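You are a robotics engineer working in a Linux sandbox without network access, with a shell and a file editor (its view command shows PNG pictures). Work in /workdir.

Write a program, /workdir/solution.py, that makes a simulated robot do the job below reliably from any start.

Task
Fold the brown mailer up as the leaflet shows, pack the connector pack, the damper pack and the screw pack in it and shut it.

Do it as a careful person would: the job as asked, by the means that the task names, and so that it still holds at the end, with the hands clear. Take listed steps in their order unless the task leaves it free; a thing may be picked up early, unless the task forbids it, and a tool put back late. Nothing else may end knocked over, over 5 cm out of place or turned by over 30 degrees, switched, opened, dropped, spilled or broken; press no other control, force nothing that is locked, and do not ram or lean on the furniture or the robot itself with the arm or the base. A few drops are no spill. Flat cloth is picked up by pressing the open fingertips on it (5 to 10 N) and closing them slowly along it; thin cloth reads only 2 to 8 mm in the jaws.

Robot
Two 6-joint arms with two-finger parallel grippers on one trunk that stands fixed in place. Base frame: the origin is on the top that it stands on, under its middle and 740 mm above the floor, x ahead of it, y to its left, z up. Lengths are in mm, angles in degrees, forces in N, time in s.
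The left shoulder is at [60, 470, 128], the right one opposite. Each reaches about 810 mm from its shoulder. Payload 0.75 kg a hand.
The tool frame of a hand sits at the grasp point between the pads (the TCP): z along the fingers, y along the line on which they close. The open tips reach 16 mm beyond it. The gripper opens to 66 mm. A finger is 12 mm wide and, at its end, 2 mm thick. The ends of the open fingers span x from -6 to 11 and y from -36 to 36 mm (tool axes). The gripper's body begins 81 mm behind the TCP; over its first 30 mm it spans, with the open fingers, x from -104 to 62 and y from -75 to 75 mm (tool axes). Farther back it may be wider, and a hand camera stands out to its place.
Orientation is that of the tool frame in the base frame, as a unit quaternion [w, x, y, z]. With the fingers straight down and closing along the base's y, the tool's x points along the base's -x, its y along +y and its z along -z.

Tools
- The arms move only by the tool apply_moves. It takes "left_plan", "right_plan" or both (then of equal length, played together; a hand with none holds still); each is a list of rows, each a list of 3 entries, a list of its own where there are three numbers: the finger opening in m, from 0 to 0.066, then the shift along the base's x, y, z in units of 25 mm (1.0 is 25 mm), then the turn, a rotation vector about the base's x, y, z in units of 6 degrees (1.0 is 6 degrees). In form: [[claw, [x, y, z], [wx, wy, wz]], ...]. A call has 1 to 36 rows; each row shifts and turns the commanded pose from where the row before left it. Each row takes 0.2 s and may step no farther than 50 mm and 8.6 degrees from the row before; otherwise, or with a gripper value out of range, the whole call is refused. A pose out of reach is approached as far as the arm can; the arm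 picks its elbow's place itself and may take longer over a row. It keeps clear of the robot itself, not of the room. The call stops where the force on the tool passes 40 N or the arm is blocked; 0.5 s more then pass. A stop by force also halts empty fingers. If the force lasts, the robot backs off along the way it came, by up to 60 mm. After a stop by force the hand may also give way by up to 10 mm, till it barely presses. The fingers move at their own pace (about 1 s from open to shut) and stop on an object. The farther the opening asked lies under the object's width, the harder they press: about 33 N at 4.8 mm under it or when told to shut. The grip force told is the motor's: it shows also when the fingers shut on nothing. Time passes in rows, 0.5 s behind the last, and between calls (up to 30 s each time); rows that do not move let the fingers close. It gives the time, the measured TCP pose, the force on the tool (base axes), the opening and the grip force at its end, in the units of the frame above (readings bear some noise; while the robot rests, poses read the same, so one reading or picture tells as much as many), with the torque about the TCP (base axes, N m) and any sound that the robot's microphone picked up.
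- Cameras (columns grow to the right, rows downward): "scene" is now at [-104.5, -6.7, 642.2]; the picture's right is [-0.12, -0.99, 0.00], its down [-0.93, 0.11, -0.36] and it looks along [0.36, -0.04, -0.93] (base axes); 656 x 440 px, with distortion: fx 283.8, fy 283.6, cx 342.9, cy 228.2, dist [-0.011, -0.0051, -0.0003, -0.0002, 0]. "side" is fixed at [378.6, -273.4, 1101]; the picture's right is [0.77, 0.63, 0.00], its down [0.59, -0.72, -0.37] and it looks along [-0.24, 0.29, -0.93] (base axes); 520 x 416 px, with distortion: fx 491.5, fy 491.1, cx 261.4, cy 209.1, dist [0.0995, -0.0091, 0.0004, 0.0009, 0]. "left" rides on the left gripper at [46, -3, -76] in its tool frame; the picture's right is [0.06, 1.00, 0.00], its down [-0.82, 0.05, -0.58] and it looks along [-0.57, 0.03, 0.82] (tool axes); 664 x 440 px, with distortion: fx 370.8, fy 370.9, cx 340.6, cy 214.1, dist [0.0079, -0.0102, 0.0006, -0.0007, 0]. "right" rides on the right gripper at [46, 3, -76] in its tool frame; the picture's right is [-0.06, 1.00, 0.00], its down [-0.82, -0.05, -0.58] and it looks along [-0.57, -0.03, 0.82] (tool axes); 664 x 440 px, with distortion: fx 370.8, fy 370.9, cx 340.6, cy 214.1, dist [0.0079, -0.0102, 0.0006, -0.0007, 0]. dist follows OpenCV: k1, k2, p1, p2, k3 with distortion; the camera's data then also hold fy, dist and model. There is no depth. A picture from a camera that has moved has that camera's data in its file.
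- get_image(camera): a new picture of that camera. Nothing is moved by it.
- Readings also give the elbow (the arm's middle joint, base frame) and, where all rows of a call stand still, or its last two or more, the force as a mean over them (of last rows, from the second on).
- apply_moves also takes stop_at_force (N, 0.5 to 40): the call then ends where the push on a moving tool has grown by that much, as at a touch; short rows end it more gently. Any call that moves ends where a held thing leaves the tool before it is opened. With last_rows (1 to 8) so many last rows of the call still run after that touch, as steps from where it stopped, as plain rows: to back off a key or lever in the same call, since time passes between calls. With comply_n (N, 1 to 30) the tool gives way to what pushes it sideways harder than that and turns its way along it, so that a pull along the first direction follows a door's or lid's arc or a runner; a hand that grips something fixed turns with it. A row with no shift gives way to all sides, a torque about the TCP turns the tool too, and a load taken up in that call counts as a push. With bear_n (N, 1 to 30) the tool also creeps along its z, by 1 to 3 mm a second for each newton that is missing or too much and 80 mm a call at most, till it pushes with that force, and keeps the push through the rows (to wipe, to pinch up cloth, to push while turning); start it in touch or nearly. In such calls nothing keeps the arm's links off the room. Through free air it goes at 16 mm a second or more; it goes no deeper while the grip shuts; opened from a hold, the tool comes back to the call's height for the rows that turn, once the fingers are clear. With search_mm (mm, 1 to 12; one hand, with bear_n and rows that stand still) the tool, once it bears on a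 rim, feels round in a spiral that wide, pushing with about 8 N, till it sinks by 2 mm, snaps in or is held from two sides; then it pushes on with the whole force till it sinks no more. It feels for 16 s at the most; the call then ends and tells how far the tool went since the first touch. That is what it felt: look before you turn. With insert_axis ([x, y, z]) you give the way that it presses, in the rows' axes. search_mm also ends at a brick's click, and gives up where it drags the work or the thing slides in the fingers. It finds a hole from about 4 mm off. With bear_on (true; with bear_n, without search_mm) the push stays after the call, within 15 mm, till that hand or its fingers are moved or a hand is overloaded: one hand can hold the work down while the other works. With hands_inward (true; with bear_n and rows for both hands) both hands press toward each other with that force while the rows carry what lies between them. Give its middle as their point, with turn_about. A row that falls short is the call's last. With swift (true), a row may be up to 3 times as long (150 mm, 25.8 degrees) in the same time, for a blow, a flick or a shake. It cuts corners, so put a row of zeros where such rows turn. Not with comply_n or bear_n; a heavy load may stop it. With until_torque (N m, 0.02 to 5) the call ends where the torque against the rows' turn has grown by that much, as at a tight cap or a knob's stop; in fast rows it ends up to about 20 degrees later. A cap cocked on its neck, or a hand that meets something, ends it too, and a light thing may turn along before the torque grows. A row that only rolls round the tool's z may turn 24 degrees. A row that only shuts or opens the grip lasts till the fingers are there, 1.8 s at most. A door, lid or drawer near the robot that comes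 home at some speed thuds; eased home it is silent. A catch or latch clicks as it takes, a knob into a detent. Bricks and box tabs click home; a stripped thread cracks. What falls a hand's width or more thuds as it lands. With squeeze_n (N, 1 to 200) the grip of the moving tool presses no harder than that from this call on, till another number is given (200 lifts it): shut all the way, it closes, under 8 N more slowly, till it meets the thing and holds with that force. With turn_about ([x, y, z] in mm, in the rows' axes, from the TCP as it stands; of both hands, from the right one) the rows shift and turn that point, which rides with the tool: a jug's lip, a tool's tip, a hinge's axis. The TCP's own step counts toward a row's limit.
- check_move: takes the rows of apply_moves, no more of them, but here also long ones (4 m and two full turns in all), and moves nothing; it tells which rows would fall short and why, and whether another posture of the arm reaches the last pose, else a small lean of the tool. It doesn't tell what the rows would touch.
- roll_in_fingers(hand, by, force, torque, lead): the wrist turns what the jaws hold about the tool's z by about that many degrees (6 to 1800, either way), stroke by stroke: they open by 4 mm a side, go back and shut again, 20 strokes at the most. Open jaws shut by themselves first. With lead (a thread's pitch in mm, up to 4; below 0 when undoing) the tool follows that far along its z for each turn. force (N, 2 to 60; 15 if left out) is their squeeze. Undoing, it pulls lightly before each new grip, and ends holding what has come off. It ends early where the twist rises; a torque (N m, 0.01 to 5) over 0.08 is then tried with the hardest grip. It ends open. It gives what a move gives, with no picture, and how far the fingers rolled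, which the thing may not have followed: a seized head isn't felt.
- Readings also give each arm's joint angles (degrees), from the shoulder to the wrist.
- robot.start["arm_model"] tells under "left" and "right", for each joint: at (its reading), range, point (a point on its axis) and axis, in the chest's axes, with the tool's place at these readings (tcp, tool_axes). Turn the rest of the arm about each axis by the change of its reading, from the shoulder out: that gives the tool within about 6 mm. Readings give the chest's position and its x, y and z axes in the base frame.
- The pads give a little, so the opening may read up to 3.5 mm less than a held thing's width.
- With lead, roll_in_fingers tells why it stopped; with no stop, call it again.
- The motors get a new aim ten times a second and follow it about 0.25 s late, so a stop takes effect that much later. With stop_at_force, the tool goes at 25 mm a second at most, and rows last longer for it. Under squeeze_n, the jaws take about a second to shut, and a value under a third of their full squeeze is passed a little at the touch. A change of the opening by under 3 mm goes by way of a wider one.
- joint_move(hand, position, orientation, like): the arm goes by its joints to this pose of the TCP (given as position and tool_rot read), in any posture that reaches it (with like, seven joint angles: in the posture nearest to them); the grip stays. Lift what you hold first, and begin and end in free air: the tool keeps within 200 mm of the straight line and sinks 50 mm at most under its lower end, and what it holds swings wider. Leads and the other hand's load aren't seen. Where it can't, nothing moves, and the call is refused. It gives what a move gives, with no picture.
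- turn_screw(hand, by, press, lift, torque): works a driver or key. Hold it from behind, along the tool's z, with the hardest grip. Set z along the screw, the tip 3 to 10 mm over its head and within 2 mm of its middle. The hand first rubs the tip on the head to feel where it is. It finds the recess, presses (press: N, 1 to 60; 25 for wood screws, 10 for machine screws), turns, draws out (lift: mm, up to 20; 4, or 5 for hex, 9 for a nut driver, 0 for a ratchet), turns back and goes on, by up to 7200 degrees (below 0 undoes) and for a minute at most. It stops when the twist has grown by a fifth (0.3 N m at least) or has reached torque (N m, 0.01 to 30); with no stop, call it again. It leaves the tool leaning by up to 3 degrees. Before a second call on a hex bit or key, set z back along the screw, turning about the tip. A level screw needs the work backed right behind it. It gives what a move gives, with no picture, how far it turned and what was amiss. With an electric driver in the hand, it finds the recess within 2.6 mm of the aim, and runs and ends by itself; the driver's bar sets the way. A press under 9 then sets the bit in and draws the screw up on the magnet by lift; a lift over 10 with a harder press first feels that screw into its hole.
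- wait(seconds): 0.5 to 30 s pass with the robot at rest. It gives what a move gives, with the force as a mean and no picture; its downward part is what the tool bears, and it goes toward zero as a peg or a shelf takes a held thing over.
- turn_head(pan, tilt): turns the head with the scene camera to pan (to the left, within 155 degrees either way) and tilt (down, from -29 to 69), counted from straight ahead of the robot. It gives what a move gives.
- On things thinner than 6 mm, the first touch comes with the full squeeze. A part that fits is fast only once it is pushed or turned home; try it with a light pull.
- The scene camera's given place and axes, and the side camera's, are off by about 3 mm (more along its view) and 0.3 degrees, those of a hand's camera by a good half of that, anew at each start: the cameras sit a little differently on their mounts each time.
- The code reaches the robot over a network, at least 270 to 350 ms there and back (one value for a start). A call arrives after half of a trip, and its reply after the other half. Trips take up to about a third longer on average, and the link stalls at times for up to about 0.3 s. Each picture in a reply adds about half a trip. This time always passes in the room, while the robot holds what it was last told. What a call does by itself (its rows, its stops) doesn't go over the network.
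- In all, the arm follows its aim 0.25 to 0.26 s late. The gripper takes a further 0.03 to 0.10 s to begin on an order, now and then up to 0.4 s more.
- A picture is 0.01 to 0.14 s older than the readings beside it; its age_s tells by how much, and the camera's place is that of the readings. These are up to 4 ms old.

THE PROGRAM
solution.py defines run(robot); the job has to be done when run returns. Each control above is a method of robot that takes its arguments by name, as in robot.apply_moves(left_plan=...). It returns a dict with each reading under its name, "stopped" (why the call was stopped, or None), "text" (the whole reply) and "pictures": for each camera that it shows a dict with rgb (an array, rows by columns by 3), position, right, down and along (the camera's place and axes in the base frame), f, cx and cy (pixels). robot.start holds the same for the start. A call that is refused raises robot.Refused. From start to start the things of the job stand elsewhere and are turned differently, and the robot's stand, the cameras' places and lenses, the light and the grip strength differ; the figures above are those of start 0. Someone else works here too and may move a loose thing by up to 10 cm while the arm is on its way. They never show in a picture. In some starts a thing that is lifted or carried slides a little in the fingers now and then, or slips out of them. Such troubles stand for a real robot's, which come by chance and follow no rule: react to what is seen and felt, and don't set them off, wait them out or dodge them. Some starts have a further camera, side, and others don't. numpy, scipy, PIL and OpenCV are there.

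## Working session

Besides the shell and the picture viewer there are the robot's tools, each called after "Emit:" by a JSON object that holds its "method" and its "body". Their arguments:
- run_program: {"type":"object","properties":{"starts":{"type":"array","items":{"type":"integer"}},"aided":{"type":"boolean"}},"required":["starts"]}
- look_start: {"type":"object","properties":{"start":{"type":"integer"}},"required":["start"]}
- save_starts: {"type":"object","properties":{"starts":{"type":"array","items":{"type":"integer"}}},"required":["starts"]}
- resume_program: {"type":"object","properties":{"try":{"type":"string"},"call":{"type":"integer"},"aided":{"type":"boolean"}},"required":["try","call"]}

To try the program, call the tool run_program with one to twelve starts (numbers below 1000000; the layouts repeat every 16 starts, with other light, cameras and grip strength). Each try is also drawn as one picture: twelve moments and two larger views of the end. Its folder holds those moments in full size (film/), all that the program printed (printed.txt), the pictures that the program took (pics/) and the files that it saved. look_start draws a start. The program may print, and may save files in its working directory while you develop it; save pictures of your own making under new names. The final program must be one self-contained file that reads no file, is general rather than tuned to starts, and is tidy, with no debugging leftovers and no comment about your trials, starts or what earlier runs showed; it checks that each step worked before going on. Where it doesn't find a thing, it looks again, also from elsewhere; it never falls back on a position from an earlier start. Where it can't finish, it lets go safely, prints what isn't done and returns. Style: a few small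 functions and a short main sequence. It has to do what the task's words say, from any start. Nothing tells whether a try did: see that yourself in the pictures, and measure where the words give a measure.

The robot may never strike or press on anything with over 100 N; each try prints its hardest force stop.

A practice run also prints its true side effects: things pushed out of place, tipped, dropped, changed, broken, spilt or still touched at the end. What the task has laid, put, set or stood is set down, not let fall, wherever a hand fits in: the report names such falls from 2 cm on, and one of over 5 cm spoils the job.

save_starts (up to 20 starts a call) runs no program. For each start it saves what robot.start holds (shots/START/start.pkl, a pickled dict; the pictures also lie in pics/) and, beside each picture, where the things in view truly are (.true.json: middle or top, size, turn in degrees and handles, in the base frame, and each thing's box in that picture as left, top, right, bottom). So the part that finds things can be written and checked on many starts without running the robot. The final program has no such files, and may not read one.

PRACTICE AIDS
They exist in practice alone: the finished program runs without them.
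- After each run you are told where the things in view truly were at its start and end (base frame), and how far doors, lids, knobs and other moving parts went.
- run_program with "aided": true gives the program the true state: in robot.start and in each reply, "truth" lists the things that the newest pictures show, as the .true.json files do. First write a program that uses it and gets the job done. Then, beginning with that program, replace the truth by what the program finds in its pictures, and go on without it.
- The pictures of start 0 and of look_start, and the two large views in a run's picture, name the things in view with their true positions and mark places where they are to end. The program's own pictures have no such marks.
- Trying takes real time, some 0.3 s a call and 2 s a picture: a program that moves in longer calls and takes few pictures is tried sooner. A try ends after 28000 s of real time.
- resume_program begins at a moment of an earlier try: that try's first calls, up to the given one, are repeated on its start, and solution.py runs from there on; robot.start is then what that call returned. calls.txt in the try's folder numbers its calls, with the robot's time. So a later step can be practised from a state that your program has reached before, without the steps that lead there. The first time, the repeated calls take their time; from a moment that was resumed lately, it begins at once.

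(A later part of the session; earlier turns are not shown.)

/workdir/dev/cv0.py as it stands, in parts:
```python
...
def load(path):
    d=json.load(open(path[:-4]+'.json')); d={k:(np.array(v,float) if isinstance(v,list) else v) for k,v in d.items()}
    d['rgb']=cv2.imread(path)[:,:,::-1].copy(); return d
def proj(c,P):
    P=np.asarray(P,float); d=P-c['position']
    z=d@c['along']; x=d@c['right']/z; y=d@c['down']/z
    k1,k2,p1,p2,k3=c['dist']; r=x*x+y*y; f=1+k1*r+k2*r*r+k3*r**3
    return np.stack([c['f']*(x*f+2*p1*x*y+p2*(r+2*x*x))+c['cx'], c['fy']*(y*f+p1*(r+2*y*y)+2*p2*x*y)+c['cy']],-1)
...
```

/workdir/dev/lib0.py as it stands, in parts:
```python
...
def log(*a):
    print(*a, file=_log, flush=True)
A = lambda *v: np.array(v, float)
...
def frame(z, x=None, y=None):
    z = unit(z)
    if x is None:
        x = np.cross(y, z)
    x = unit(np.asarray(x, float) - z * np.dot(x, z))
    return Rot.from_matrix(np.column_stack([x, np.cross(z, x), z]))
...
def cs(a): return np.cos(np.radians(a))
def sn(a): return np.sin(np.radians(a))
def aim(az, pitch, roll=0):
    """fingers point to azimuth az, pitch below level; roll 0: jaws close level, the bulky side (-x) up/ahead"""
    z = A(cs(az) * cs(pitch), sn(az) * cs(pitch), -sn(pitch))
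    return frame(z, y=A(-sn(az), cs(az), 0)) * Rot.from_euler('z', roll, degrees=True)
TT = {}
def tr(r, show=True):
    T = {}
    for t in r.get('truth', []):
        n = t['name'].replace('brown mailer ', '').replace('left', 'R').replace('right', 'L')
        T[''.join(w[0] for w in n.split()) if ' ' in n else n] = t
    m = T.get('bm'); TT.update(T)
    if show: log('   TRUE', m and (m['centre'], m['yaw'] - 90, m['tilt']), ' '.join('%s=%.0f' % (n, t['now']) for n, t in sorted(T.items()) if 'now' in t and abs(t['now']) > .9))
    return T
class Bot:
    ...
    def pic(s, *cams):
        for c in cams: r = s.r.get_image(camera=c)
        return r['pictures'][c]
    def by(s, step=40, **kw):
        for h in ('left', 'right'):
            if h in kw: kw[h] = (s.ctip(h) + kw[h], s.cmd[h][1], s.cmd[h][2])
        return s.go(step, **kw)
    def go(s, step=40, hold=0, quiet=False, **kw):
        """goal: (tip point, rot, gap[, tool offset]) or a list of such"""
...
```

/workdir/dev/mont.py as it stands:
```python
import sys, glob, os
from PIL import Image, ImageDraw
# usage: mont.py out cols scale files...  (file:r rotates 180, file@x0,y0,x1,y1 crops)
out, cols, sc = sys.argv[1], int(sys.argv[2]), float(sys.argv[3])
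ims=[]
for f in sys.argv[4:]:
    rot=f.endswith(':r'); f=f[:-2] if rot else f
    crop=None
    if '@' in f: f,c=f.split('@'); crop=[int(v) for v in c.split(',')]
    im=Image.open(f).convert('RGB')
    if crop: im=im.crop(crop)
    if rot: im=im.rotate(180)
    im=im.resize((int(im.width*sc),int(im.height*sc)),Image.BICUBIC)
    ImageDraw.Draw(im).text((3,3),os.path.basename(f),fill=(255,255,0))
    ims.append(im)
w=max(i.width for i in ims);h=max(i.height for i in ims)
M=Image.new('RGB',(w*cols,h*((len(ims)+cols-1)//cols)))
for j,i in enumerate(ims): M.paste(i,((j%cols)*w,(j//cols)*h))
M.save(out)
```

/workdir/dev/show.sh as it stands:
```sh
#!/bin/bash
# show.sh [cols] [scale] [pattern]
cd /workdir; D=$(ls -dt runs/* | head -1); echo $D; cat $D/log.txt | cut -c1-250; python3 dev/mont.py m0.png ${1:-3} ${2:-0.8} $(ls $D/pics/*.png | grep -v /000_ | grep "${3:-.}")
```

Emit:
{"method": "run_program", "body": {"starts": [6], "aided": true}}

```text
start 6: the program ran to its end; ended at 43 s after 21 calls; force stops 1, the hardest at 44 N; side effects: none; picture: runs/004_start6/film.png
truly, at the start (base frame, mm): brown mailer middle [165.0, -93.0, 2.0], turned 75.0 degrees; connector pack middle [130.0, 284.0, 28.0], turned 84.0 degrees; brown mailer inside top [161.0, -92.0, 3.0], turned 75.0 degrees; damper pack middle [209.0, 277.0, 23.0], turned 89.0 degrees; screw pack middle [52.0, 291.0, 22.0], turned 79.0 degrees; parts board middle [127.0, 284.0, 6.0], turned 85.0 degrees; brown mailer left front ear middle [219.0, -234.0, 2.0], turned to -0.0 degrees (shut 90.0, open 0.0); brown mailer left inner wall middle [112.0, -285.0, 2.0], turned to 0.0 degrees (shut 90.0, open 0.0); brown mailer left wall top middle [121.0, -252.0, 2.0], turned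 to 0.0 degrees (shut 90.0, open 0.0); brown mailer left outer wall middle [130.0, -219.0, 2.0], turned to -0.0 degrees (shut 90.0, open 0.0); brown mailer right inner wall middle [218.0, 99.0, 2.0], turned to 0.0 degrees (shut 90.0, open 0.0); brown mailer front wall middle [252.0, -117.0, 2.0], turned to 0.0 degrees (shut 90.0, open 0.0); brown mailer right wall top middle [209.0, 66.0, 2.0], turned to 0.0 degrees (shut 90.0, open 0.0)
truly, at the end (base frame, mm): brown mailer middle [233.0, -34.0, 2.0], turned 86.0 degrees; connector pack middle [130.0, 284.0, 28.0], turned 84.0 degrees; brown mailer inside top [229.0, -33.0, 3.0], turned 86.0 degrees; damper pack middle [209.0, 277.0, 23.0], turned 89.0 degrees; screw pack middle [52.0, 291.0, 22.0], turned 79.0 degrees; brown mailer left inner wall middle [218.0, -232.0, 2.0], turned to -0.0 degrees (shut 90.0, open 0.0); brown mailer right outer wall middle [243.0, 96.0, 2.0], turned to 0.0 degrees (shut 90.0, open 0.0); brown mailer left wall top middle [221.0, -198.0, 2.0], turned to 0.7 degrees (shut 90.0, open 0.0); brown mailer right wall top middle [246.0, 131.0, 2.0], turned to 0.0 degrees (shut 90.0, open 0.0); brown mailer right back ear middle [154.0, 94.0, 2.0], turned to 0.0 degrees (shut 90.0, open 0.0); brown mailer right front ear middle [332.0, 80.0, 2.0], turned to 0.1 degrees (shut 90.0, open 0.0); brown mailer left outer wall middle [224.0, -163.0, 2.0], turned to -0.0 degrees (shut 90.0, open 0.0); brown mailer back wall middle [143.0, -27.0, 2.0], turned to 0.0 degrees (shut 90.0, open 0.0); brown mailer front wall middle [323.0, -41.0, 2.0], turned to 0.1 degrees (shut 90.0, open 0.0); brown mailer right inner wall middle [249.0, 165.0, 2.0], turned to -0.0 degrees (shut 90.0, open 0.0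); brown mailer left front ear middle [313.0, -161.0, 2.0], turned to 0.1 degrees (shut 90.0, open 0.0)
truly, parts that move: brown mailer left front ear turns from 90 (shut) to 0 (open) degrees: -0 at the start, -0 to 0.1 on the way, 0.1 at the end; brown mailer left inner wall turns from 90 (shut) to 0 (open) degrees: 0 at the start, 0 to 0 on the way, -0 at the end; brown mailer left wall top turns from 90 (shut) to 0 (open) degrees: 0 at the start, 0 to 0.7 on the way, 0.7 at the end; brown mailer left outer wall turns from 90 (shut) to 0 (open) degrees: -0 at the start, -0 to -0 on the way, -0 at the end; brown mailer right inner wall turns from 90 (shut) to 0 (open) degrees: 0 at the start, 0 to 0 on the way, -0 at the end; brown mailer front wall turns from 90 (shut) to 0 (open) degrees: 0 at the start, 0 to 0.1 on the way, 0.1 at the end; brown mailer right wall top turns from 90 (shut) to 0 (open) degrees: 0 at the start, 0 to 0 on the way, 0 at the end; brown mailer right outer wall turns from 90 (shut) to 0 (open) degrees: -0 at the start, -0 to -0 on the way, 0 at the end
```

```bash
cd /workdir; dev/show.sh 2 1 '0[12]._'
```

```text
runs/004_start6
   TRUE ([165.0, -93.0, 2.0], -15.0, 0) 
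t3.2 l tip [183.2 -21.1 175.2] err [ 0.2  4.1 -4.7] r0.9 F [-0.8  3.5 -0.3] g 0.0
t3.2 r tip [ 131.6 -220.2  182.7] err [ 0.3 -1.8  2.7] r0.6 F [-0.4 -0.5  0.5] g 0.0
   TRUE ([165.0, -93.0, 2.0], -15.0, 0) 
t6.1 l tip [183.1 -24.   17.3] err [0.1 1.4 2.3] r0.4 F [ 0.3 -0.2  2. ] g 0.0
t6.1 r tip [ 132.4 -217.9   20.4] err [1.  0.4 5.4] r0.8 F [-0.6  0.7  1.2] g 0.0
   TRUE ([165.0, -93.0, 2.0], -15.0, 0) 
t9.4 r tip [ 132.2 -218.5    5.5] err [ 0.8 -0.2 15.4] r1.0 F [0.6 2.9 1.1] g 0.0
   !! ["stopped in row 12 (right hand): the force on the tool changed by as much as was asked; the commanded pose now lies on the row's line, as far along as the tool got"]
   TRUE ([165.0, -93.0, 2.0], -15.0, 0) 
t13.2 l tip [183.5 -26.5   5.6] err [ 0.4 -0.8 15.5] r1.1 F [-0.4 -2.   1.8] g 0.0
   !! ["stopped in row 15 (left hand): the force on the tool changed by as much as was asked; the commanded pose now lies on the row's line, as far along as the tool got"]
   TRUE ([165.0, -95.0, 2.0], -16.0, 0) 
t14.9 l tip [182.9 -24.7   5.4] err [-0.5  1.6 -0.1] r0.7 F [ 0.1 -0.3  1.3] g 0.0
t14.9 r tip [ 131.6 -220.1    5.7] err [-0.5 -1.5  0.3] r0.5 F [ 0.1 -0.4 -0.4] g 0.0
   TRUE ([165.0, -94.0, 2.0], -16.0, 0) 
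t16.6 l tip [182.8 -24.6   5.4] err [-0.6  1.7  1.4] r0.7 F [ 0.2 -0.5  1.4] g 0.0
t16.6 r tip [ 131.5 -219.9    5.5] err [-0.6 -1.3  1.6] r0.6 F [ 0.  -2.6  4.8] g 0.0
   TRUE ([165.0, -94.0, 2.0], -16.0, 0) 
t18.3 l tip [183.  -24.4   5.3] err [-0.4  1.9  2.8] r0.7 F [0.  0.7 3.3] g 0.0
t18.3 r tip [ 131.6 -219.7    5.2] err [-0.5 -1.1  2.8] r0.5 F [-2.7 -8.  14.3] g 0.0
   TRUE ([165.0, -94.0, 2.0], -16.0, 0) 
t23.4 l tip [183.  -24.4   5.3] err [-0.4  1.9  2.8] r0.7 F [-0.2 -0.5  2.5] g 0.0
t23.4 r tip [ 131.6 -219.8    5.1] err [-0.5 -1.2  2.7] r0.5 F [-1.7 -8.  14.4] g 0.0
   TRUE ([165.0, -94.0, 2.0], -16.0, 0) 
t28.1 l tip [235.4  36.9   5.1] err [-4.5 -3.2  2.6] r0.5 F [ 1.2 -3.   3.5] g 0.0
t28.1 r tip [ 232.5 -158.4    5. ] err [-7.4  1.6  2.3] r0.7 F [-5.4 -4.5 11.4] g 0.0
   TRUE ([233.0, -35.0, 2.0], -4.0, 0) 
t29.5 r tip [ 237.2 -218.9   85.8] err [-2.6  1.3 -6.8] r1.1 F [ 0.3  0.4 -1.4] g 0.0
   TRUE ([233.0, -35.0, 2.0], -4.0, 0) 
t32.8 r tip [ 214.3 -278.4   59.7] err [-1.5  1.5 -0.6] r1.1 F [ 1.3  0.8 -0.6] g 65.5
   TRUE ([233.0, -34.0, 2.0], -4.0, 0) 
[27.6, -23.4, 0.0, 149.9, 51.0, 46.5, -6.8]
t34.0 r tip [ 215.8 -277.5   18.3] err [-0.2  2.1  3.2] r0.5 F [ 0.8 -0.4  1.9] g 65.5
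   TRUE ([233.0, -34.0, 2.0], -4.0, 0) 
t37.7 r tip [ 215.4 -277.7    1.1] err [-0.2  1.8 16. ] r0.5 F [1.9 0.9 1.8] g 65.1
   !! ["stopped in row 14 (right hand): the force on the tool changed by as much as was asked; the commanded pose now lies on the row's line, as far along as the tool got"]
   TRUE ([233.0, -34.0, 2.0], -4.0, 0) 
t40.3 r tip [ 215.4 -277.7    0.9] err [-0.3 -3.2  0.8] r1.2 F [ -5.7 -14.   19.6] g 65.2
   TRUE ([233.0, -34.0, 2.0], -4.0, 0) 
t42.0 r tip [ 215.7 -277.7    1. ] err [ 0.1 -7.2  0.9] r1.7 F [0.4 0.1 1.8] g 65.4
   !! ['stops so far: 1, the hardest at 44 N', 'stopped in row 5 (right hand): the force on the tool passed its limit at 44 N (the readings are from after the stop); the commanded pose is now the measured one']
   TRUE ([233.0, -34.0, 2.0], -4.0, 0) 
```

View /workdir/m0.png

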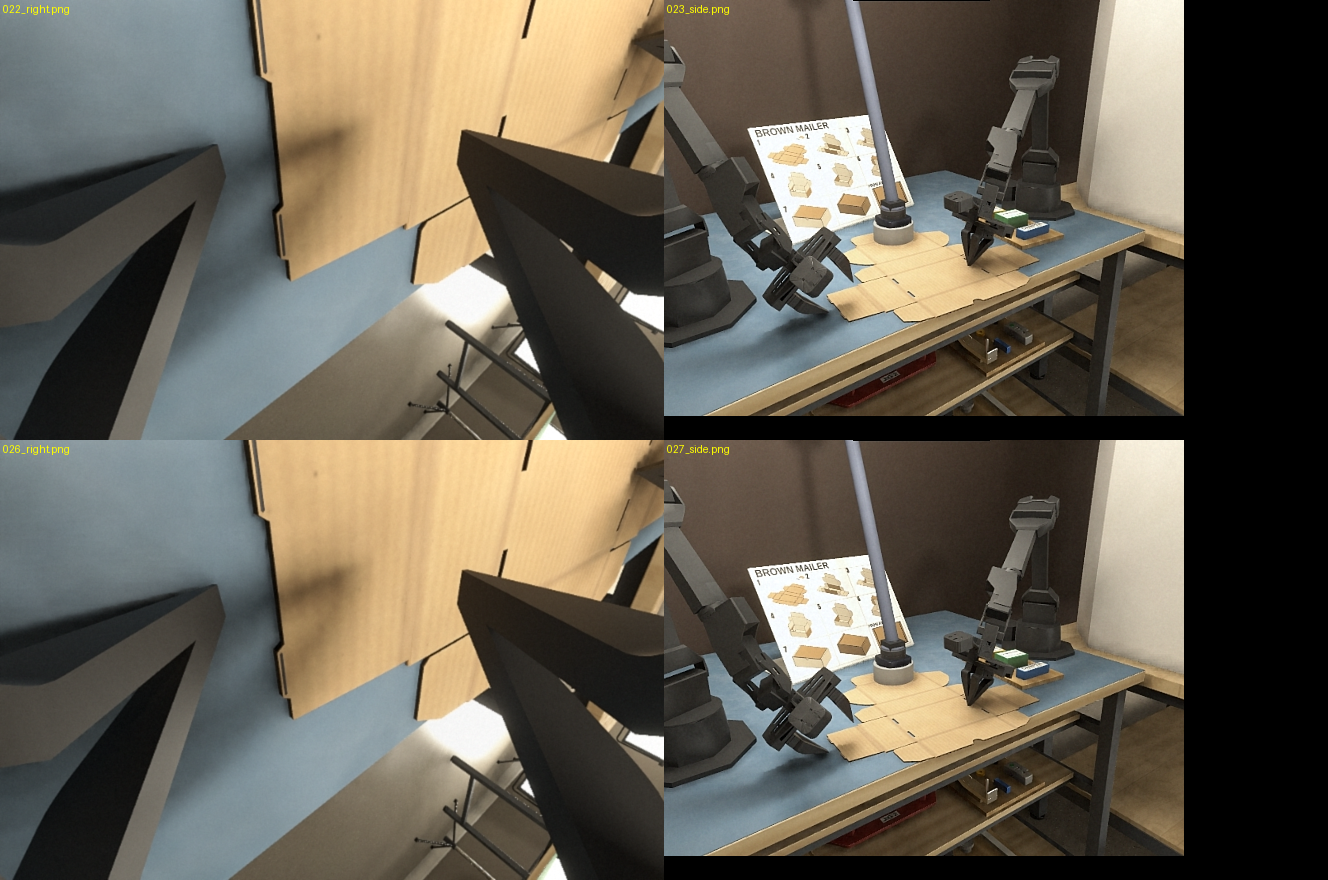

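```bash
cd /workdir; cat runs/004_start6/calls.txt | head -14 | tr '\n' ';'; cat >> dev/lib0.py <<'EOF'
def BX():
    m = TT['bm']; c = A(m['centre'][0], m['centre'][1], 0); R = Rot.from_euler('z', m['yaw'] - 90, degrees=True)
    return lambda *p: c + R.apply(p)
EOF
cat > dev/e4.py <<'EOF'
def run(robot):
    b = Bot(robot)
    b.by(8, right=A(45,0,0), left=A(35,0,-1), hold=3)
    b.by(left=A(0,0,25))
    W = BX()
    b.go(left=(W(-25,50,15), aim(-90,55), 0))
    b.by(1.5, left=A(0,0,-25), stop_at_force=6)
    b.by(left=A(0,0,0), hold=10, bear_n=8, bear_on=True)
    b.by(right=A(0,-20,60))
    W = BX()
    R = aim(105, 35)
    b.go(right=[(W(160,-60,60), R, 0), (W(160,-60,-25), R, 0), (W(105,-60,-30), R, 0)])
    log(b.last['right_joint angles'])
    b.pic('side')
    P = lambda t, r=45: W(59 + r*cs(t) + 6*sn(t), -60, 1.5 + r*sn(t) - 6*cs(t))
    t0 = 0
    for t in (0, 20, 45, 70, 90, 110, 130):
        b.go(10, right=[(P(u), R, 0) for u in np.linspace(0, t, 8)], hold=2)
        b.go(10, right=[(P(u), R, 0) for u in np.linspace(t, 0, 8)] + [(W(105,-60,-30), R, 0)], hold=2)
    b.pic('side')
    for i in range(3): tr(robot.wait(seconds=10))
EOF
cat dev/lib0.py dev/e4.py > solution.py
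```

```text
1 3.2 s apply_moves;2 3.5 s get_image;3 4.0 s get_image;4 6.1 s apply_moves;5 9.4 s apply_moves;6 13.2 s apply_moves;7 14.9 s apply_moves;8 16.6 s apply_moves;9 18.3 s apply_moves;10 23.4 s apply_moves;11 28.1 s apply_moves;12 29.5 s apply_moves;13 32.8 s apply_moves;14 34.0 s apply_moves;
```

Emit:
{"method": "resume_program", "body": {"try": "004_start6", "call": 11, "aided": true}}

```text
start 6: the program ran to its end; ended at 133 s after 26 calls; force stops 0; side effects: spares box is still touched; spares box front is still touched; picture: runs/005_start6/film.png
truly, at the start (base frame, mm): brown mailer middle [165.0, -93.0, 2.0], turned 75.0 degrees; connector pack middle [130.0, 284.0, 28.0], turned 84.0 degrees; brown mailer inside top [161.0, -92.0, 3.0], turned 75.0 degrees; damper pack middle [209.0, 277.0, 23.0], turned 89.0 degrees; screw pack middle [52.0, 291.0, 22.0], turned 79.0 degrees; parts board middle [127.0, 284.0, 6.0], turned 85.0 degrees; brown mailer left front ear middle [219.0, -234.0, 2.0], turned to -0.0 degrees (shut 90.0, open 0.0); brown mailer left inner wall middle [112.0, -285.0, 2.0], turned to 0.0 degrees (shut 90.0, open 0.0); brown mailer left wall top middle [121.0, -252.0, 2.0], turned to 0.0 degrees (shut 90.0, open 0.0); brown mailer left outer wall middle [130.0, -219.0, 2.0], turned to -0.0 degrees (shut 90.0, open 0.0); brown mailer right inner wall middle [218.0, 99.0, 2.0], turned to 0.0 degrees (shut 90.0, open 0.0); brown mailer front wall middle [252.0, -117.0, 2.0], turned to 0.0 degrees (shut 90.0, open 0.0); brown mailer right wall top middle [209.0, 66.0, 2.0], turned to 0.0 degrees (shut 90.0, open 0.0)
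truly, at the end (base frame, mm): brown mailer middle [255.0, -41.0, 2.0], turned 82.0 degrees; connector pack middle [130.0, 284.0, 28.0], turned 84.0 degrees; brown mailer inside top [251.0, -41.0, 3.0], turned 82.0 degrees; damper pack middle [209.0, 277.0, 23.0], turned 89.0 degrees; screw pack middle [52.0, 291.0, 22.0], turned 79.0 degrees; brown mailer front wall middle [345.0, -54.0, 2.0], turned to -0.0 degrees (shut 90.0, open 0.0); brown mailer right outer wall middle [274.0, 87.0, 2.0], turned to 0.0 degrees (shut 90.0, open 0.0); brown mailer left front ear middle [326.0, -174.0, 2.0], turned to 0.1 degrees (shut 90.0, open 0.0); brown mailer back wall middle [166.0, -28.0, 2.0], turned to 0.0 degrees (shut 90.0, open 0.0); brown mailer right back ear middle [185.0, 92.0, 2.0], turned to 0.1 degrees (shut 90.0, open 0.0); brown mailer right wall top middle [279.0, 122.0, 2.0], turned to -0.0 degrees (shut 90.0, open 0.0); brown mailer right front ear middle [361.0, 66.0, 2.0], turned to 0.1 degrees (shut 90.0, open 0.0); brown mailer right inner wall middle [284.0, 156.0, 2.0], turned to -0.0 degrees (shut 90.0, open 0.0); brown mailer left outer wall middle [236.0, -170.0, 2.0], turned to -0.0 degrees (shut 90.0, open 0.0); brown mailer right lid wing middle [93.0, 94.0, 2.0], turned to 0.0 degrees (shut 90.0, open 0.0); brown mailer lid middle [78.0, -15.0, 2.0], turned to -0.0 degrees (shut 90.0, open 0.0)
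truly, parts that move: brown mailer left front ear turns from 90 (shut) to 0 (open) degrees: -0 at the start, -0 to 0.1 on the way, 0.1 at the end; brown mailer left inner wall turns from 90 (shut) to 0 (open) degrees: 0 at the start, 0 to 0 on the way, -0 at the end; brown mailer left wall top turns from 90 (shut) to 0 (open) degrees: 0 at the start, 0 to 0.7 on the way, 0.6 at the end; brown mailer left outer wall turns from 90 (shut) to 0 (open) degrees: -0 at the start, -0 to 0.1 on the way, -0 at the end; brown mailer right inner wall turns from 90 (shut) to 0 (open) degrees: 0 at the start, 0 to 0 on the way, -0 at the end; brown mailer front wall turns from 90 (shut) to 0 (open) degrees: 0 at the start, -0.2 to 1.3 on the way, -0 at the end; brown mailer right wall top turns from 90 (shut) to 0 (open) degrees: 0 at the start, 0 to 0 on the way, -0 at the end; brown mailer right outer wall turns from 90 (shut) to 0 (open) degrees: -0 at the start, -0 to -0 on the way, 0 at the end
```

```bash
cd /workdir; dev/show.sh 2 1.5 'side'
```

```text
runs/005_start6
t30.7 l tip [271.1  42.8   5.2] err [0.7 5.9 1.1] r0.3 F [-2.5  1.8  0.4] g 0.0
t30.7 r tip [ 276.  -155.4    5. ] err [-1.3  2.9  0. ] r0.6 F [-5.9 -1.5  9.2] g 0.0
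   TRUE ([266.0, -32.0, 2.0], 0.0, 0) 
t31.7 l tip [269.8  45.   15.8] err [ -0.4   7.7 -13.2] r1.5 F [ 1.  -0.4 -1.9] g 0.0
   TRUE ([266.0, -32.0, 2.0], 0.0, 0) 
t33.1 l tip [244.5  23.3   6.7] err [ 3.6  5.  -8.1] r1.4 F [ 1.9 -3.1 -0.2] g 0.0
   TRUE ([266.0, -32.0, 2.0], 0.0, 0) 
t36.4 l tip [246.   19.2   6.8] err [ 4.9  1.3 16.7] r0.8 F [-0.4  0.8  3.3] g 0.0
   !! ["stopped in row 12 (left hand): the force on the tool changed by as much as was asked; the commanded pose now lies on the row's line, as far along as the tool got"]
   TRUE ([267.0, -32.0, 2.0], 0.0, 0) 
t39.4 l tip [247.4  15.6   6.9] err [ 1.3 -3.5  0. ] r0.5 F [-3.4  8.1  8.9] g 0.0
   TRUE ([267.0, -32.0, 2.0], 0.0, 0) 
t40.7 r tip [ 275.6 -175.4   57.7] err [-1.5  3.  -7.2] r1.0 F [-0.5  0.6 -1.1] g 0.0
   TRUE ([267.0, -33.0, 2.0], 0.0, 0) 
t43.5 r tip [ 387.2 -101.1  -35.5] err [14.7 -8.2 -5.6] r2.4 F [ 7.6 -1.4 -0.2] g 0.0
   TRUE ([260.0, -36.0, 2.0], -4.0, 0) 
[28.1, 38.6, 0.0, 103.9, 77.4, 54.3, -133.1]
t47.3 r tip [376.1 -93.9 -14.6] err [  4.9  -0.9 -10.2] r1.2 F [ 4.3 -1.5 -1.7] g 0.0
   TRUE ([257.0, -37.0, 2.0], -6.0, 0) fw=1
t51.0 r tip [379.  -93.4 -25.3] err [ 6.7 -0.6  4.5] r1.6 F [ 2.1 -0.2  4.7] g 0.0
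   TRUE ([257.0, -37.0, 2.0], -6.0, 0) 
t54.4 r tip [372.1 -90.6   1.8] err [ 1.8  2.4 -9.4] r0.7 F [ 2.5  2.2 -1.9] g 0.0
   TRUE ([257.0, -38.0, 2.0], -6.0, 0) fw=1
t57.9 r tip [378.2 -92.6 -26. ] err [6.  0.3 3.8] r1.4 F [ 1.9 -1.   4.2] g 0.0
   TRUE ([257.0, -39.0, 2.0], -7.0, 0) 
t61.1 r tip [363.  -90.4  19.7] err [ 1.   2.6 -9.5] r0.7 F [ 3.1  2.  -2.6] g 0.0
   TRUE ([256.0, -39.0, 2.0], -7.0, 0) fw=1
t64.6 r tip [377.2 -92.8 -26.4] err [5.  0.1 3.4] r1.3 F [ 0.4 -1.6  3.4] g 0.0
   TRUE ([257.0, -39.0, 2.0], -7.0, 0) 
t67.9 r tip [347.5 -90.7  33.2] err [ 0.6  2.4 -8.5] r0.6 F [ 3.6  1.6 -1.7] g 0.0
   TRUE ([256.0, -40.0, 2.0], -7.0, 0) fw=1
t71.3 r tip [376.3 -92.5 -26.4] err [4.1 0.4 3.4] r1.2 F [ 0.1 -1.9  3.4] g 0.0
   TRUE ([256.0, -40.0, 2.0], -7.0, 0) 
t76.0 r tip [332.8 -90.   38. ] err [ 0.9  3.1 -8.5] r0.8 F [ 2.   1.2 -1.3] g 0.0
   TRUE ([256.0, -40.0, 2.0], -8.0, 0) fw=1
t80.9 r tip [375.8 -92.9 -26.7] err [ 3.6 -0.   3.1] r1.2 F [ 0.7 -2.3  4.1] g 0.0
   TRUE ([256.0, -40.0, 2.0], -8.0, 0) 
t85.6 r tip [317.  -90.2  38.1] err [ 0.9  2.9 -7.7] r0.7 F [ 1.8  1.6 -1.5] g 0.0
   TRUE ([255.0, -40.0, 2.0], -8.0, 0) fw=1
t90.5 r tip [375.4 -92.6 -27.4] err [3.2 0.3 2.4] r1.2 F [ 0.6 -1.6  3.1] g 0.0
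   TRUE ([256.0, -41.0, 2.0], -8.0, 0) 
t95.1 r tip [302.9 -89.9  33. ] err [ 1.3  3.2 -6.8] r0.7 F [ 3.9  2.4 -2.4] g 0.0
   TRUE ([255.0, -41.0, 2.0], -8.0, 0) fw=1
t100.0 r tip [374.9 -92.2 -28. ] err [2.8 0.7 1.9] r0.9 F [ 0.  -0.6  1.9] g 0.0
   TRUE ([255.0, -41.0, 2.0], -8.0, 0) 
   TRUE ([255.0, -41.0, 2.0], -8.0, 0) 
   TRUE ([255.0, -41.0, 2.0], -8.0, 0) 
   TRUE ([255.0, -41.0, 2.0], -8.0, 0) 
```

View /workdir/m0.png

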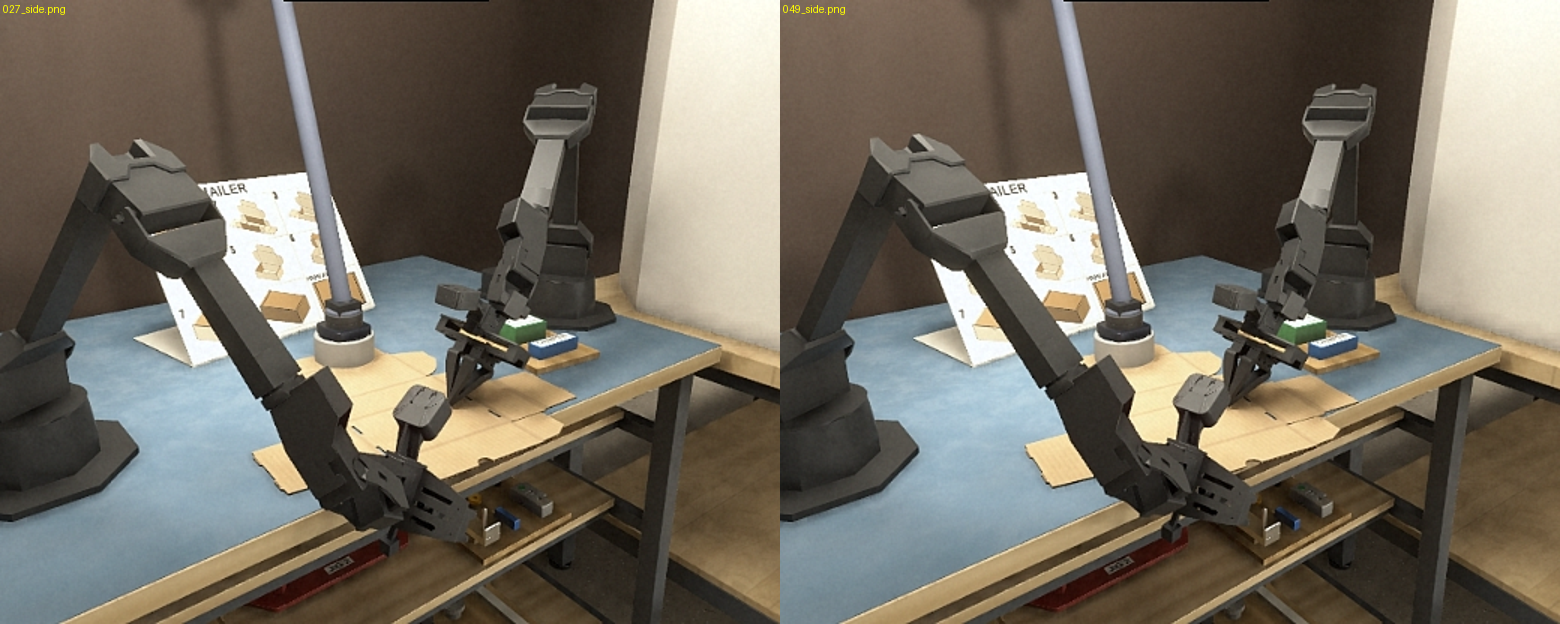

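```bash
cd /workdir; cat > dev/e5.py <<'EOF'
def run(robot):
    b = Bot(robot)
    robot.turn_head(pan=0, tilt=40)
    c = b.pic('scene')
    p = c['position'] + 260 * c['along'] + A(0, 70, 0)
    out = []
    b.go(right=(A(300,-200,400), aim(90, 40), 66))
    for x, g in ((-c['along'], 66), (-c['along'], 0), (c['down'], 0), (c['along'], 0), (c['along'], 66)):
        r = b.go(right=(p, frame([0,1,0], x=x), g), hold=6)
        out.append((r['right_position'], r['right_tool_rot'], b.pic('scene')))
    pickle.dump(out, open('o.pkl', 'wb'))
    b.go(right=[(A(250,-200,400), aim(90, 40), 66), (A(-60,-150,230), aim(175, 70), 66)])
    b.pic('right')
    b.go(left=[(A(250,250,350), aim(-90, 70), 66), (A(-90,130,240), aim(-150, 70), 66)])
    b.pic('left')
EOF
cat dev/lib0.py dev/e5.py > solution.py
cat > dev/t2.py <<'EOF'
from cv0 import *
from scipy.spatial.transform import Rotation as Rot
import sys
o=pickle.load(open(sys.argv[1]+'/o.pkl','rb')); ims=[]
for k,ax in ((1,1),(2,0),(4,1)):
    p,q,c=o[k]; R=Rot.from_quat(q[1:]+q[:1]).as_matrix()
    Z,U=np.meshgrid(np.arange(-170,40,.33333),np.arange(-110,90,.33333),indexing='ij')
    P=np.array(p)+Z[...,None]*R[:,2]+U[...,None]*R[:,ax]
    uv=proj(c,P).astype(np.float32); im=cv2.remap(c['rgb'],uv[...,0],uv[...,1],cv2.INTER_CUBIC)
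    im=(255*(im/255.)**.55).astype(np.uint8)
    for z in range(-160,40,20):
        for u in range(-100,90,20): cv2.circle(im,(3*(u+110),3*(z+170)),1+(z==0 and u==0)*2,(255,0,0),-1)
        cv2.putText(im,str(z),(0,3*(z+170)),0,.4,(255,255,0))
    ims.append(im)
cv2.imwrite('/workdir/m0.png',np.hstack(ims)[:,:,::-1])
EOF
```

```text
(no output)
```

Emit:
{"method": "run_program", "body": {"starts": [9]}}

```text
start 9: the program ran to its end; ended at 39 s after 17 calls; force stops 0; side effects: none; picture: runs/006_start9/film.png
truly, at the start (base frame, mm): brown mailer middle [175.0, -96.0, 2.0], turned 64.0 degrees; connector pack middle [141.0, 306.0, 28.0], turned 81.0 degrees; brown mailer inside top [171.0, -94.0, 3.0], turned 64.0 degrees; damper pack middle [219.0, 295.0, 23.0], turned 86.0 degrees; screw pack middle [63.0, 317.0, 22.0], turned 76.0 degrees; parts board middle [138.0, 306.0, 6.0], turned 82.0 degrees; brown mailer left front ear middle [202.0, -244.0, 2.0], turned to -0.0 degrees (shut 90.0, open 0.0); brown mailer right inner wall middle [262.0, 83.0, 2.0], turned to 0.0 degrees (shut 90.0, open 0.0); brown mailer right wall top middle [247.0, 52.0, 2.0], turned to 0.0 degrees (shut 90.0, open 0.0); brown mailer front wall middle [256.0, -136.0, 2.0], turned to 0.0 degrees (shut 90.0, open 0.0); brown mailer left inner wall middle [87.0, -275.0, 2.0], turned to 0.0 degrees (shut 90.0, open 0.0); brown mailer left wall top middle [102.0, -244.0, 2.0], turned to 0.0 degrees (shut 90.0, open 0.0); brown mailer right back ear middle [148.0, 52.0, 2.0], turned to 0.0 degrees (shut 90.0, open 0.0); brown mailer right outer wall middle [232.0, 21.0, 2.0], turned to -0.0 degrees (shut 90.0, open 0.0); brown mailer left outer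 wall middle [118.0, -213.0, 2.0], turned to -0.0 degrees (shut 90.0, open 0.0); brown mailer right lid wing middle [61.0, 82.0, 2.0], turned to 0.0 degrees (shut 90.0, open 0.0)
truly, at the end (base frame, mm): brown mailer middle [175.0, -96.0, 2.0], turned 64.0 degrees; connector pack middle [141.0, 306.0, 28.0], turned 81.0 degrees; brown mailer inside top [171.0, -94.0, 3.0], turned 64.0 degrees; damper pack middle [219.0, 295.0, 23.0], turned 86.0 degrees; screw pack middle [63.0, 317.0, 22.0], turned 76.0 degrees; brown mailer left lid wing middle [-35.0, -116.0, 2.0], turned to 0.0 degrees (shut 90.0, open 0.0); leaflet middle [-252.0, -67.0, 133.0], turned 99.0 degrees; brown mailer left back ear middle [41.0, -166.0, 2.0], turned to 0.0 degrees (shut 90.0, open 0.0); brown mailer tuck flap middle [-63.0, 20.0, 2.0], turned to -0.0 degrees (shut 90.0, open 0.0); brown mailer lid middle [14.0, -17.0, 2.0], turned to -0.0 degrees (shut 90.0, open 0.0); brown mailer right lid wing middle [61.0, 82.0, 2.0], turned to 0.0 degrees (shut 90.0, open 0.0); brown mailer back wall middle [93.0, -56.0, 2.0], turned to -0.0 degrees (shut 90.0, open 0.0); brown mailer left wall top middle [102.0, -244.0, 2.0], turned to 0.0 degrees (shut 90.0, open 0.0); brown mailer left outer wall middle [118.0, -213.0, 2.0], turned to -0.0 degrees (shut 90.0, open 0.0); brown mailer left inner wall middle [87.0, -275.0, 2.0], turned to 0.0 degrees (shut 90.0, open 0.0); brown mailer right back ear middle [148.0, 52.0, 2.0], turned to 0.0 degrees (shut 90.0, open 0.0)
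truly, parts that move: brown mailer left front ear turns from 90 (shut) to 0 (open) degrees: -0 at the start, -0 to -0 on the way, -0 at the end; brown mailer right inner wall turns from 90 (shut) to 0 (open) degrees: 0 at the start, 0 to 0 on the way, 0 at the end; brown mailer right wall top turns from 90 (shut) to 0 (open) degrees: 0 at the start, 0 to 0 on the way, 0 at the end; brown mailer front wall turns from 90 (shut) to 0 (open) degrees: 0 at the start, 0 to 0 on the way, 0 at the end; brown mailer left inner wall turns from 90 (shut) to 0 (open) degrees: 0 at the start, 0 to 0 on the way, 0 at the end; brown mailer left wall top turns from 90 (shut) to 0 (open) degrees: 0 at the start, 0 to 0 on the way, 0 at the end; brown mailer right back ear turns from 90 (shut) to 0 (open) degrees: 0 at the start, 0 to 0 on the way, 0 at the end; brown mailer right outer wall turns from 90 (shut) to 0 (open) degrees: -0 at the start, -0 to -0 on the way, -0 at the end
```

```bash
cd /workdir; D=$(ls -dt runs/* | head -1); python3 dev/t2.py $D; python3 dev/mont.py m1.png 2 1.2 $(ls $D/pics/*t.png | grep -v /000 | sed 's/$/:r/')
```

```text
(no output)
```

View /workdir/m0.png

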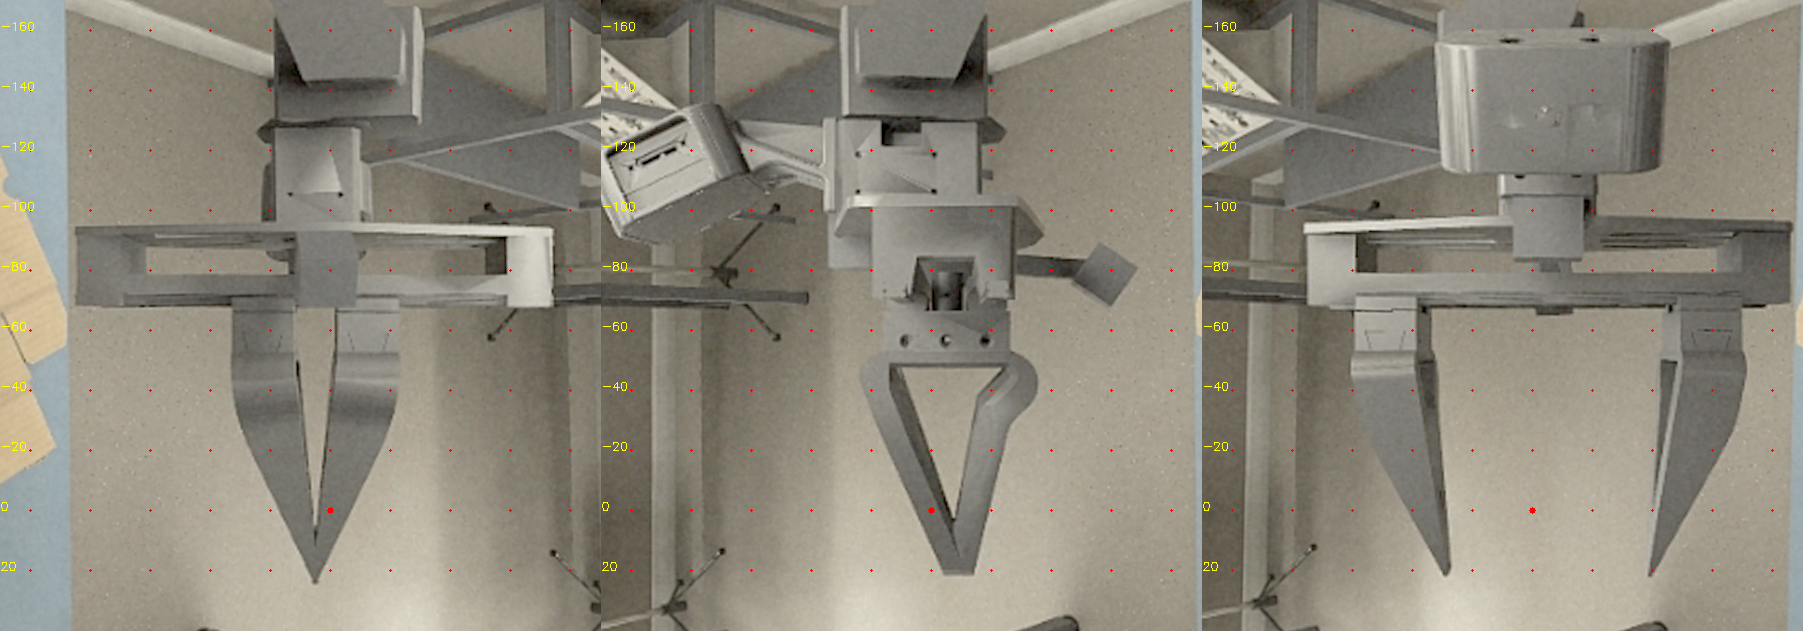

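View /workdir/m1.png

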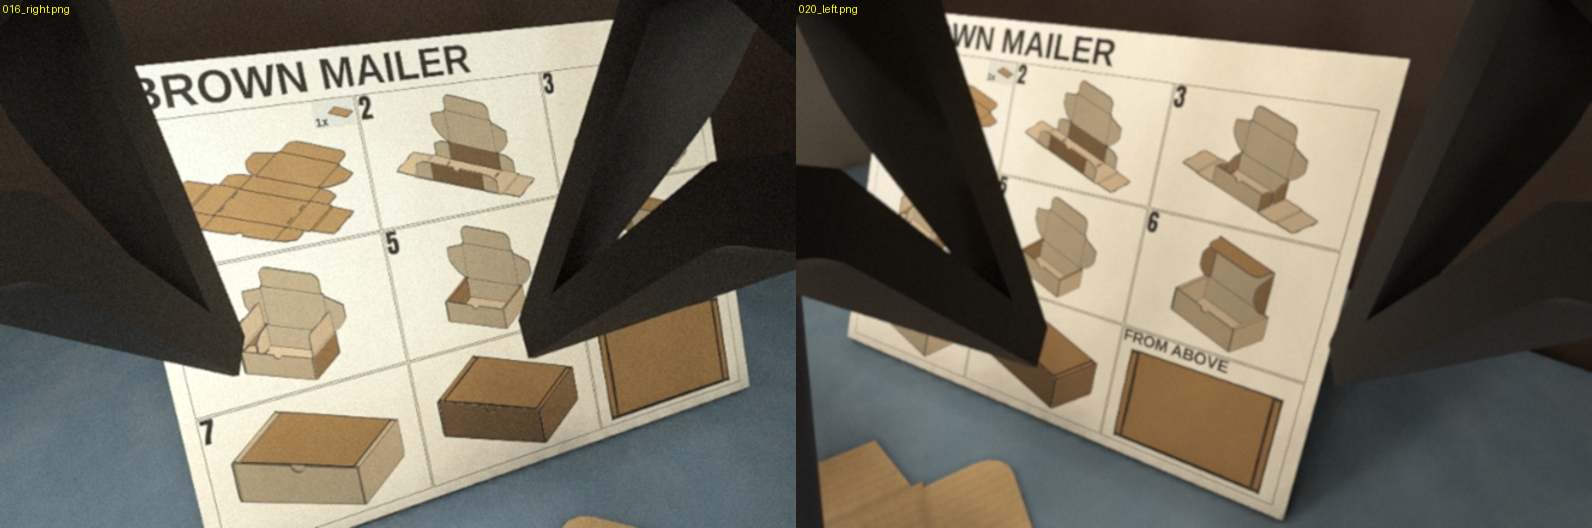

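```bash
cd /workdir; cat > dev/e4.py <<'EOF'
def run(robot):
    b = Bot(robot)
    tr(b.last)
    W = BX()
    R = aim(165, 30)
    b.go(right=[(W(170,-40,60), R, 0), (W(170,-40,-35), R, 0), (W(105,-40,-35), R, 0)])
    log(b.last['right_joint angles'])
    b.pic('side')
    P = lambda t, r=48: W(59 + r*cs(t) + 4*sn(t), -40, 1.5 + r*sn(t) - 4*cs(t))
    for t in (0, 20, 45, 70, 90, 110, 130):
        b.go(10, right=[(P(u), R, 0) for u in np.linspace(0, t, 8)], hold=2)
        if t == 90: b.pic('side')
        b.go(10, right=[(P(u), R, 0) for u in np.linspace(t, 0, 8)] + [(W(105,-40,-35), R, 0)], hold=2)
    b.pic('side')
    for i in range(2): tr(robot.wait(seconds=10))
EOF
cat dev/lib0.py dev/e4.py > solution.py; cat runs/005_start6/calls.txt | head -22 | tr '\n' ';'
```

```text
1 3.2 s apply_moves;2 3.5 s get_image;3 4.0 s get_image;4 6.1 s apply_moves;5 9.4 s apply_moves;6 13.2 s apply_moves;7 14.9 s apply_moves;8 16.6 s apply_moves;9 18.3 s apply_moves;10 23.4 s apply_moves;11 28.1 s apply_moves;12 30.7 s apply_moves;13 31.7 s apply_moves;14 33.1 s apply_moves;15 36.4 s apply_moves;16 39.4 s apply_moves;17 40.7 s apply_moves;18 43.5 s apply_moves;19 43.9 s get_image;20 47.3 s apply_moves;21 51.0 s apply_moves;22 54.4 s apply_moves;
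```

Emit:
{"method": "resume_program", "body": {"try": "005_start6", "call": 17, "aided": true}}

```text
start 6: the program ran to its end; ended at 123 s after 20 calls; force stops 0; side effects: spares box is still touched; picture: runs/007_start6/film.png
truly, at the start (base frame, mm): brown mailer middle [165.0, -93.0, 2.0], turned 75.0 degrees; connector pack middle [130.0, 284.0, 28.0], turned 84.0 degrees; brown mailer inside top [161.0, -92.0, 3.0], turned 75.0 degrees; damper pack middle [209.0, 277.0, 23.0], turned 89.0 degrees; screw pack middle [52.0, 291.0, 22.0], turned 79.0 degrees; parts board middle [127.0, 284.0, 6.0], turned 85.0 degrees; brown mailer left front ear middle [219.0, -234.0, 2.0], turned to -0.0 degrees (shut 90.0, open 0.0); brown mailer left inner wall middle [112.0, -285.0, 2.0], turned to 0.0 degrees (shut 90.0, open 0.0); brown mailer left wall top middle [121.0, -252.0, 2.0], turned to 0.0 degrees (shut 90.0, open 0.0); brown mailer left outer wall middle [130.0, -219.0, 2.0], turned to -0.0 degrees (shut 90.0, open 0.0); brown mailer right inner wall middle [218.0, 99.0, 2.0], turned to 0.0 degrees (shut 90.0, open 0.0); brown mailer front wall middle [252.0, -117.0, 2.0], turned to 0.0 degrees (shut 90.0, open 0.0); brown mailer right wall top middle [209.0, 66.0, 2.0], turned to 0.0 degrees (shut 90.0, open 0.0)
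truly, at the end (base frame, mm): brown mailer middle [269.0, -38.0, 2.0], turned 90.0 degrees; connector pack middle [130.0, 284.0, 28.0], turned 84.0 degrees; brown mailer inside top [265.0, -38.0, 3.0], turned 90.0 degrees; damper pack middle [209.0, 277.0, 23.0], turned 89.0 degrees; screw pack middle [52.0, 291.0, 22.0], turned 79.0 degrees; brown mailer right outer wall middle [270.0, 92.0, 2.0], turned to 0.0 degrees (shut 90.0, open 0.0); brown mailer back wall middle [178.0, -38.0, 2.0], turned to 0.0 degrees (shut 90.0, open 0.0); brown mailer right back ear middle [181.0, 84.0, 2.0], turned to 0.0 degrees (shut 90.0, open 0.0); brown mailer front wall middle [359.0, -39.0, 2.0], turned to 0.1 degrees (shut 90.0, open 0.0); brown mailer left front ear middle [357.0, -160.0, 2.0], turned to 0.1 degrees (shut 90.0, open 0.0); brown mailer right wall top middle [270.0, 126.0, 2.0], turned to -0.0 degrees (shut 90.0, open 0.0); brown mailer right front ear middle [359.0, 82.0, 2.0], turned to 0.0 degrees (shut 90.0, open 0.0); brown mailer right inner wall middle [270.0, 161.0, 2.0], turned to -0.0 degrees (shut 90.0, open 0.0); brown mailer right lid wing middle [90.0, 74.0, 2.0], turned to 0.0 degrees (shut 90.0, open 0.0); brown mailer lid middle [89.0, -37.0, 2.0], turned to -0.0 degrees (shut 90.0, open 0.0); brown mailer left outer wall middle [268.0, -168.0, 2.0], turned to -0.0 degrees (shut 90.0, open 0.0)
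truly, parts that move: brown mailer left front ear turns from 90 (shut) to 0 (open) degrees: -0 at the start, -0 to 0.1 on the way, 0.1 at the end; brown mailer left inner wall turns from 90 (shut) to 0 (open) degrees: 0 at the start, 0 to 0 on the way, -0 at the end; brown mailer left wall top turns from 90 (shut) to 0 (open) degrees: 0 at the start, 0 to 0.7 on the way, 0.6 at the end; brown mailer left outer wall turns from 90 (shut) to 0 (open) degrees: -0 at the start, -0 to -0 on the way, -0 at the end; brown mailer right inner wall turns from 90 (shut) to 0 (open) degrees: 0 at the start, 0 to 0 on the way, -0 at the end; brown mailer front wall turns from 90 (shut) to 0 (open) degrees: 0 at the start, 0 to 0.1 on the way, 0.1 at the end; brown mailer right wall top turns from 90 (shut) to 0 (open) degrees: 0 at the start, 0 to 0 on the way, -0 at the end; brown mailer right outer wall turns from 90 (shut) to 0 (open) degrees: 0 at the start, 0 to 0 on the way, 0 at the end
```

```bash
cd /workdir; dev/show.sh 3 1 'side'
```

```text
runs/007_start6
   TRUE ([267.0, -33.0, 2.0], 0.0, 0) 
t43.6 r tip [415.7 -88.   64. ] err [ 42.3 -16.9 100. ] r13.3 F [-4.2 -1.8  1. ] g 0.0
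   !! ['right hand out of reach, approached as far as the arm can: row 10 (row 10: joint 2 at its end (1 is at the shoulder); short by 14.0 mm and 5.0 degrees)']
   TRUE ([268.0, -34.0, 2.0], 0.0, 0) 
[30.7, 70.2, 0.0, 17.6, 51.5, 119.4, -104.7]
t45.5 r tip [414.4 -88.7  75.3] err [ 39.1 -17.6  78.7] r13.2 F [-1.6 -0.8  0.9] g 0.0
   !! ['right hand out of reach, approached as far as the arm can: row 3 (row 3: joint 2 at its end (1 is at the shoulder); short by 9.0 mm and 0.0 degrees)']
   TRUE ([268.0, -34.0, 2.0], 0.0, 0) 
t49.2 r tip [411.3 -89.7  37.5] err [ 38.1 -18.5  73.3] r13.3 F [ 5.3  3.2 -0.5] g 0.0
   TRUE ([268.0, -35.0, 2.0], 0.0, 0) 
t52.8 r tip [413.1 -89.   88.1] err [ 39.3 -17.9  74.8] r13.5 F [ 0.3 -0.3 -0.8] g 0.0
   TRUE ([268.0, -35.0, 2.0], 0.0, 0) 
t56.5 r tip [409.7 -90.7  35.4] err [ 36.5 -19.5  71.2] r13.4 F [ 1.4  0.3 -1.3] g 0.0
   TRUE ([268.0, -36.0, 2.0], 0.0, 0) 
t59.9 r tip [403.7 -89.3 103.3] err [ 39.7 -18.1  71.5] r13.4 F [ 7.2  4.3 -0.5] g 0.0
   TRUE ([268.0, -36.0, 2.0], 0.0, 0) 
t63.6 r tip [410.  -89.9  35.3] err [ 36.8 -18.7  71.1] r13.4 F [ 5.6  2.9 -1.4] g 0.0
   TRUE ([268.0, -36.0, 2.0], 0.0, 0) 
t67.1 r tip [387.9 -89.4 116.2] err [ 40.5 -18.3  71.8] r13.4 F [ 7.5  4.6 -0.4] g 0.0
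   TRUE ([268.0, -37.0, 2.0], 0.0, 0) 
t70.8 r tip [410.2 -90.2  35. ] err [ 37.  -19.   70.8] r13.4 F [ 7.5  4.5 -1.2] g 0.0
   TRUE ([268.0, -37.0, 2.0], 0.0, 0) 
t75.7 r tip [371.5 -89.1 121.2] err [ 40.3 -17.9  72.5] r13.6 F [ 6.5  3.8 -0.3] g 0.0
   TRUE ([268.0, -37.0, 2.0], 0.0, 0) 
t81.3 r tip [409.6 -89.8  34.5] err [ 36.4 -18.6  70.3] r13.3 F [ 6.5  4.9 -1.1] g 0.0
   TRUE ([268.0, -37.0, 2.0], 0.0, 0) 
t86.1 r tip [354.9 -88.8 120.9] err [ 40.4 -17.7  73.7] r13.6 F [ 5.6  2.9 -0.7] g 0.0
   TRUE ([268.0, -38.0, 2.0], 0.0, 0) 
t91.2 r tip [410.3 -89.4  38.1] err [ 37.1 -18.2  73.9] r13.3 F [ 5.   3.5 -1.3] g 0.0
   TRUE ([269.0, -38.0, 2.0], 0.0, 0) 
t96.0 r tip [339.7 -89.2 114.6] err [ 40.3 -18.   74.6] r13.4 F [ 4.9  3.7 -0.7] g 0.0
   TRUE ([269.0, -38.0, 2.0], 0.0, 0) 
t101.0 r tip [410.4 -89.3  36.8] err [ 37.2 -18.1  72.6] r13.2 F [ 6.7  3.5 -1.6] g 0.0
   TRUE ([269.0, -38.0, 2.0], 0.0, 0) 
   TRUE ([269.0, -38.0, 2.0], 0.0, 0) 
   TRUE ([269.0, -38.0, 2.0], 0.0, 0) 
```

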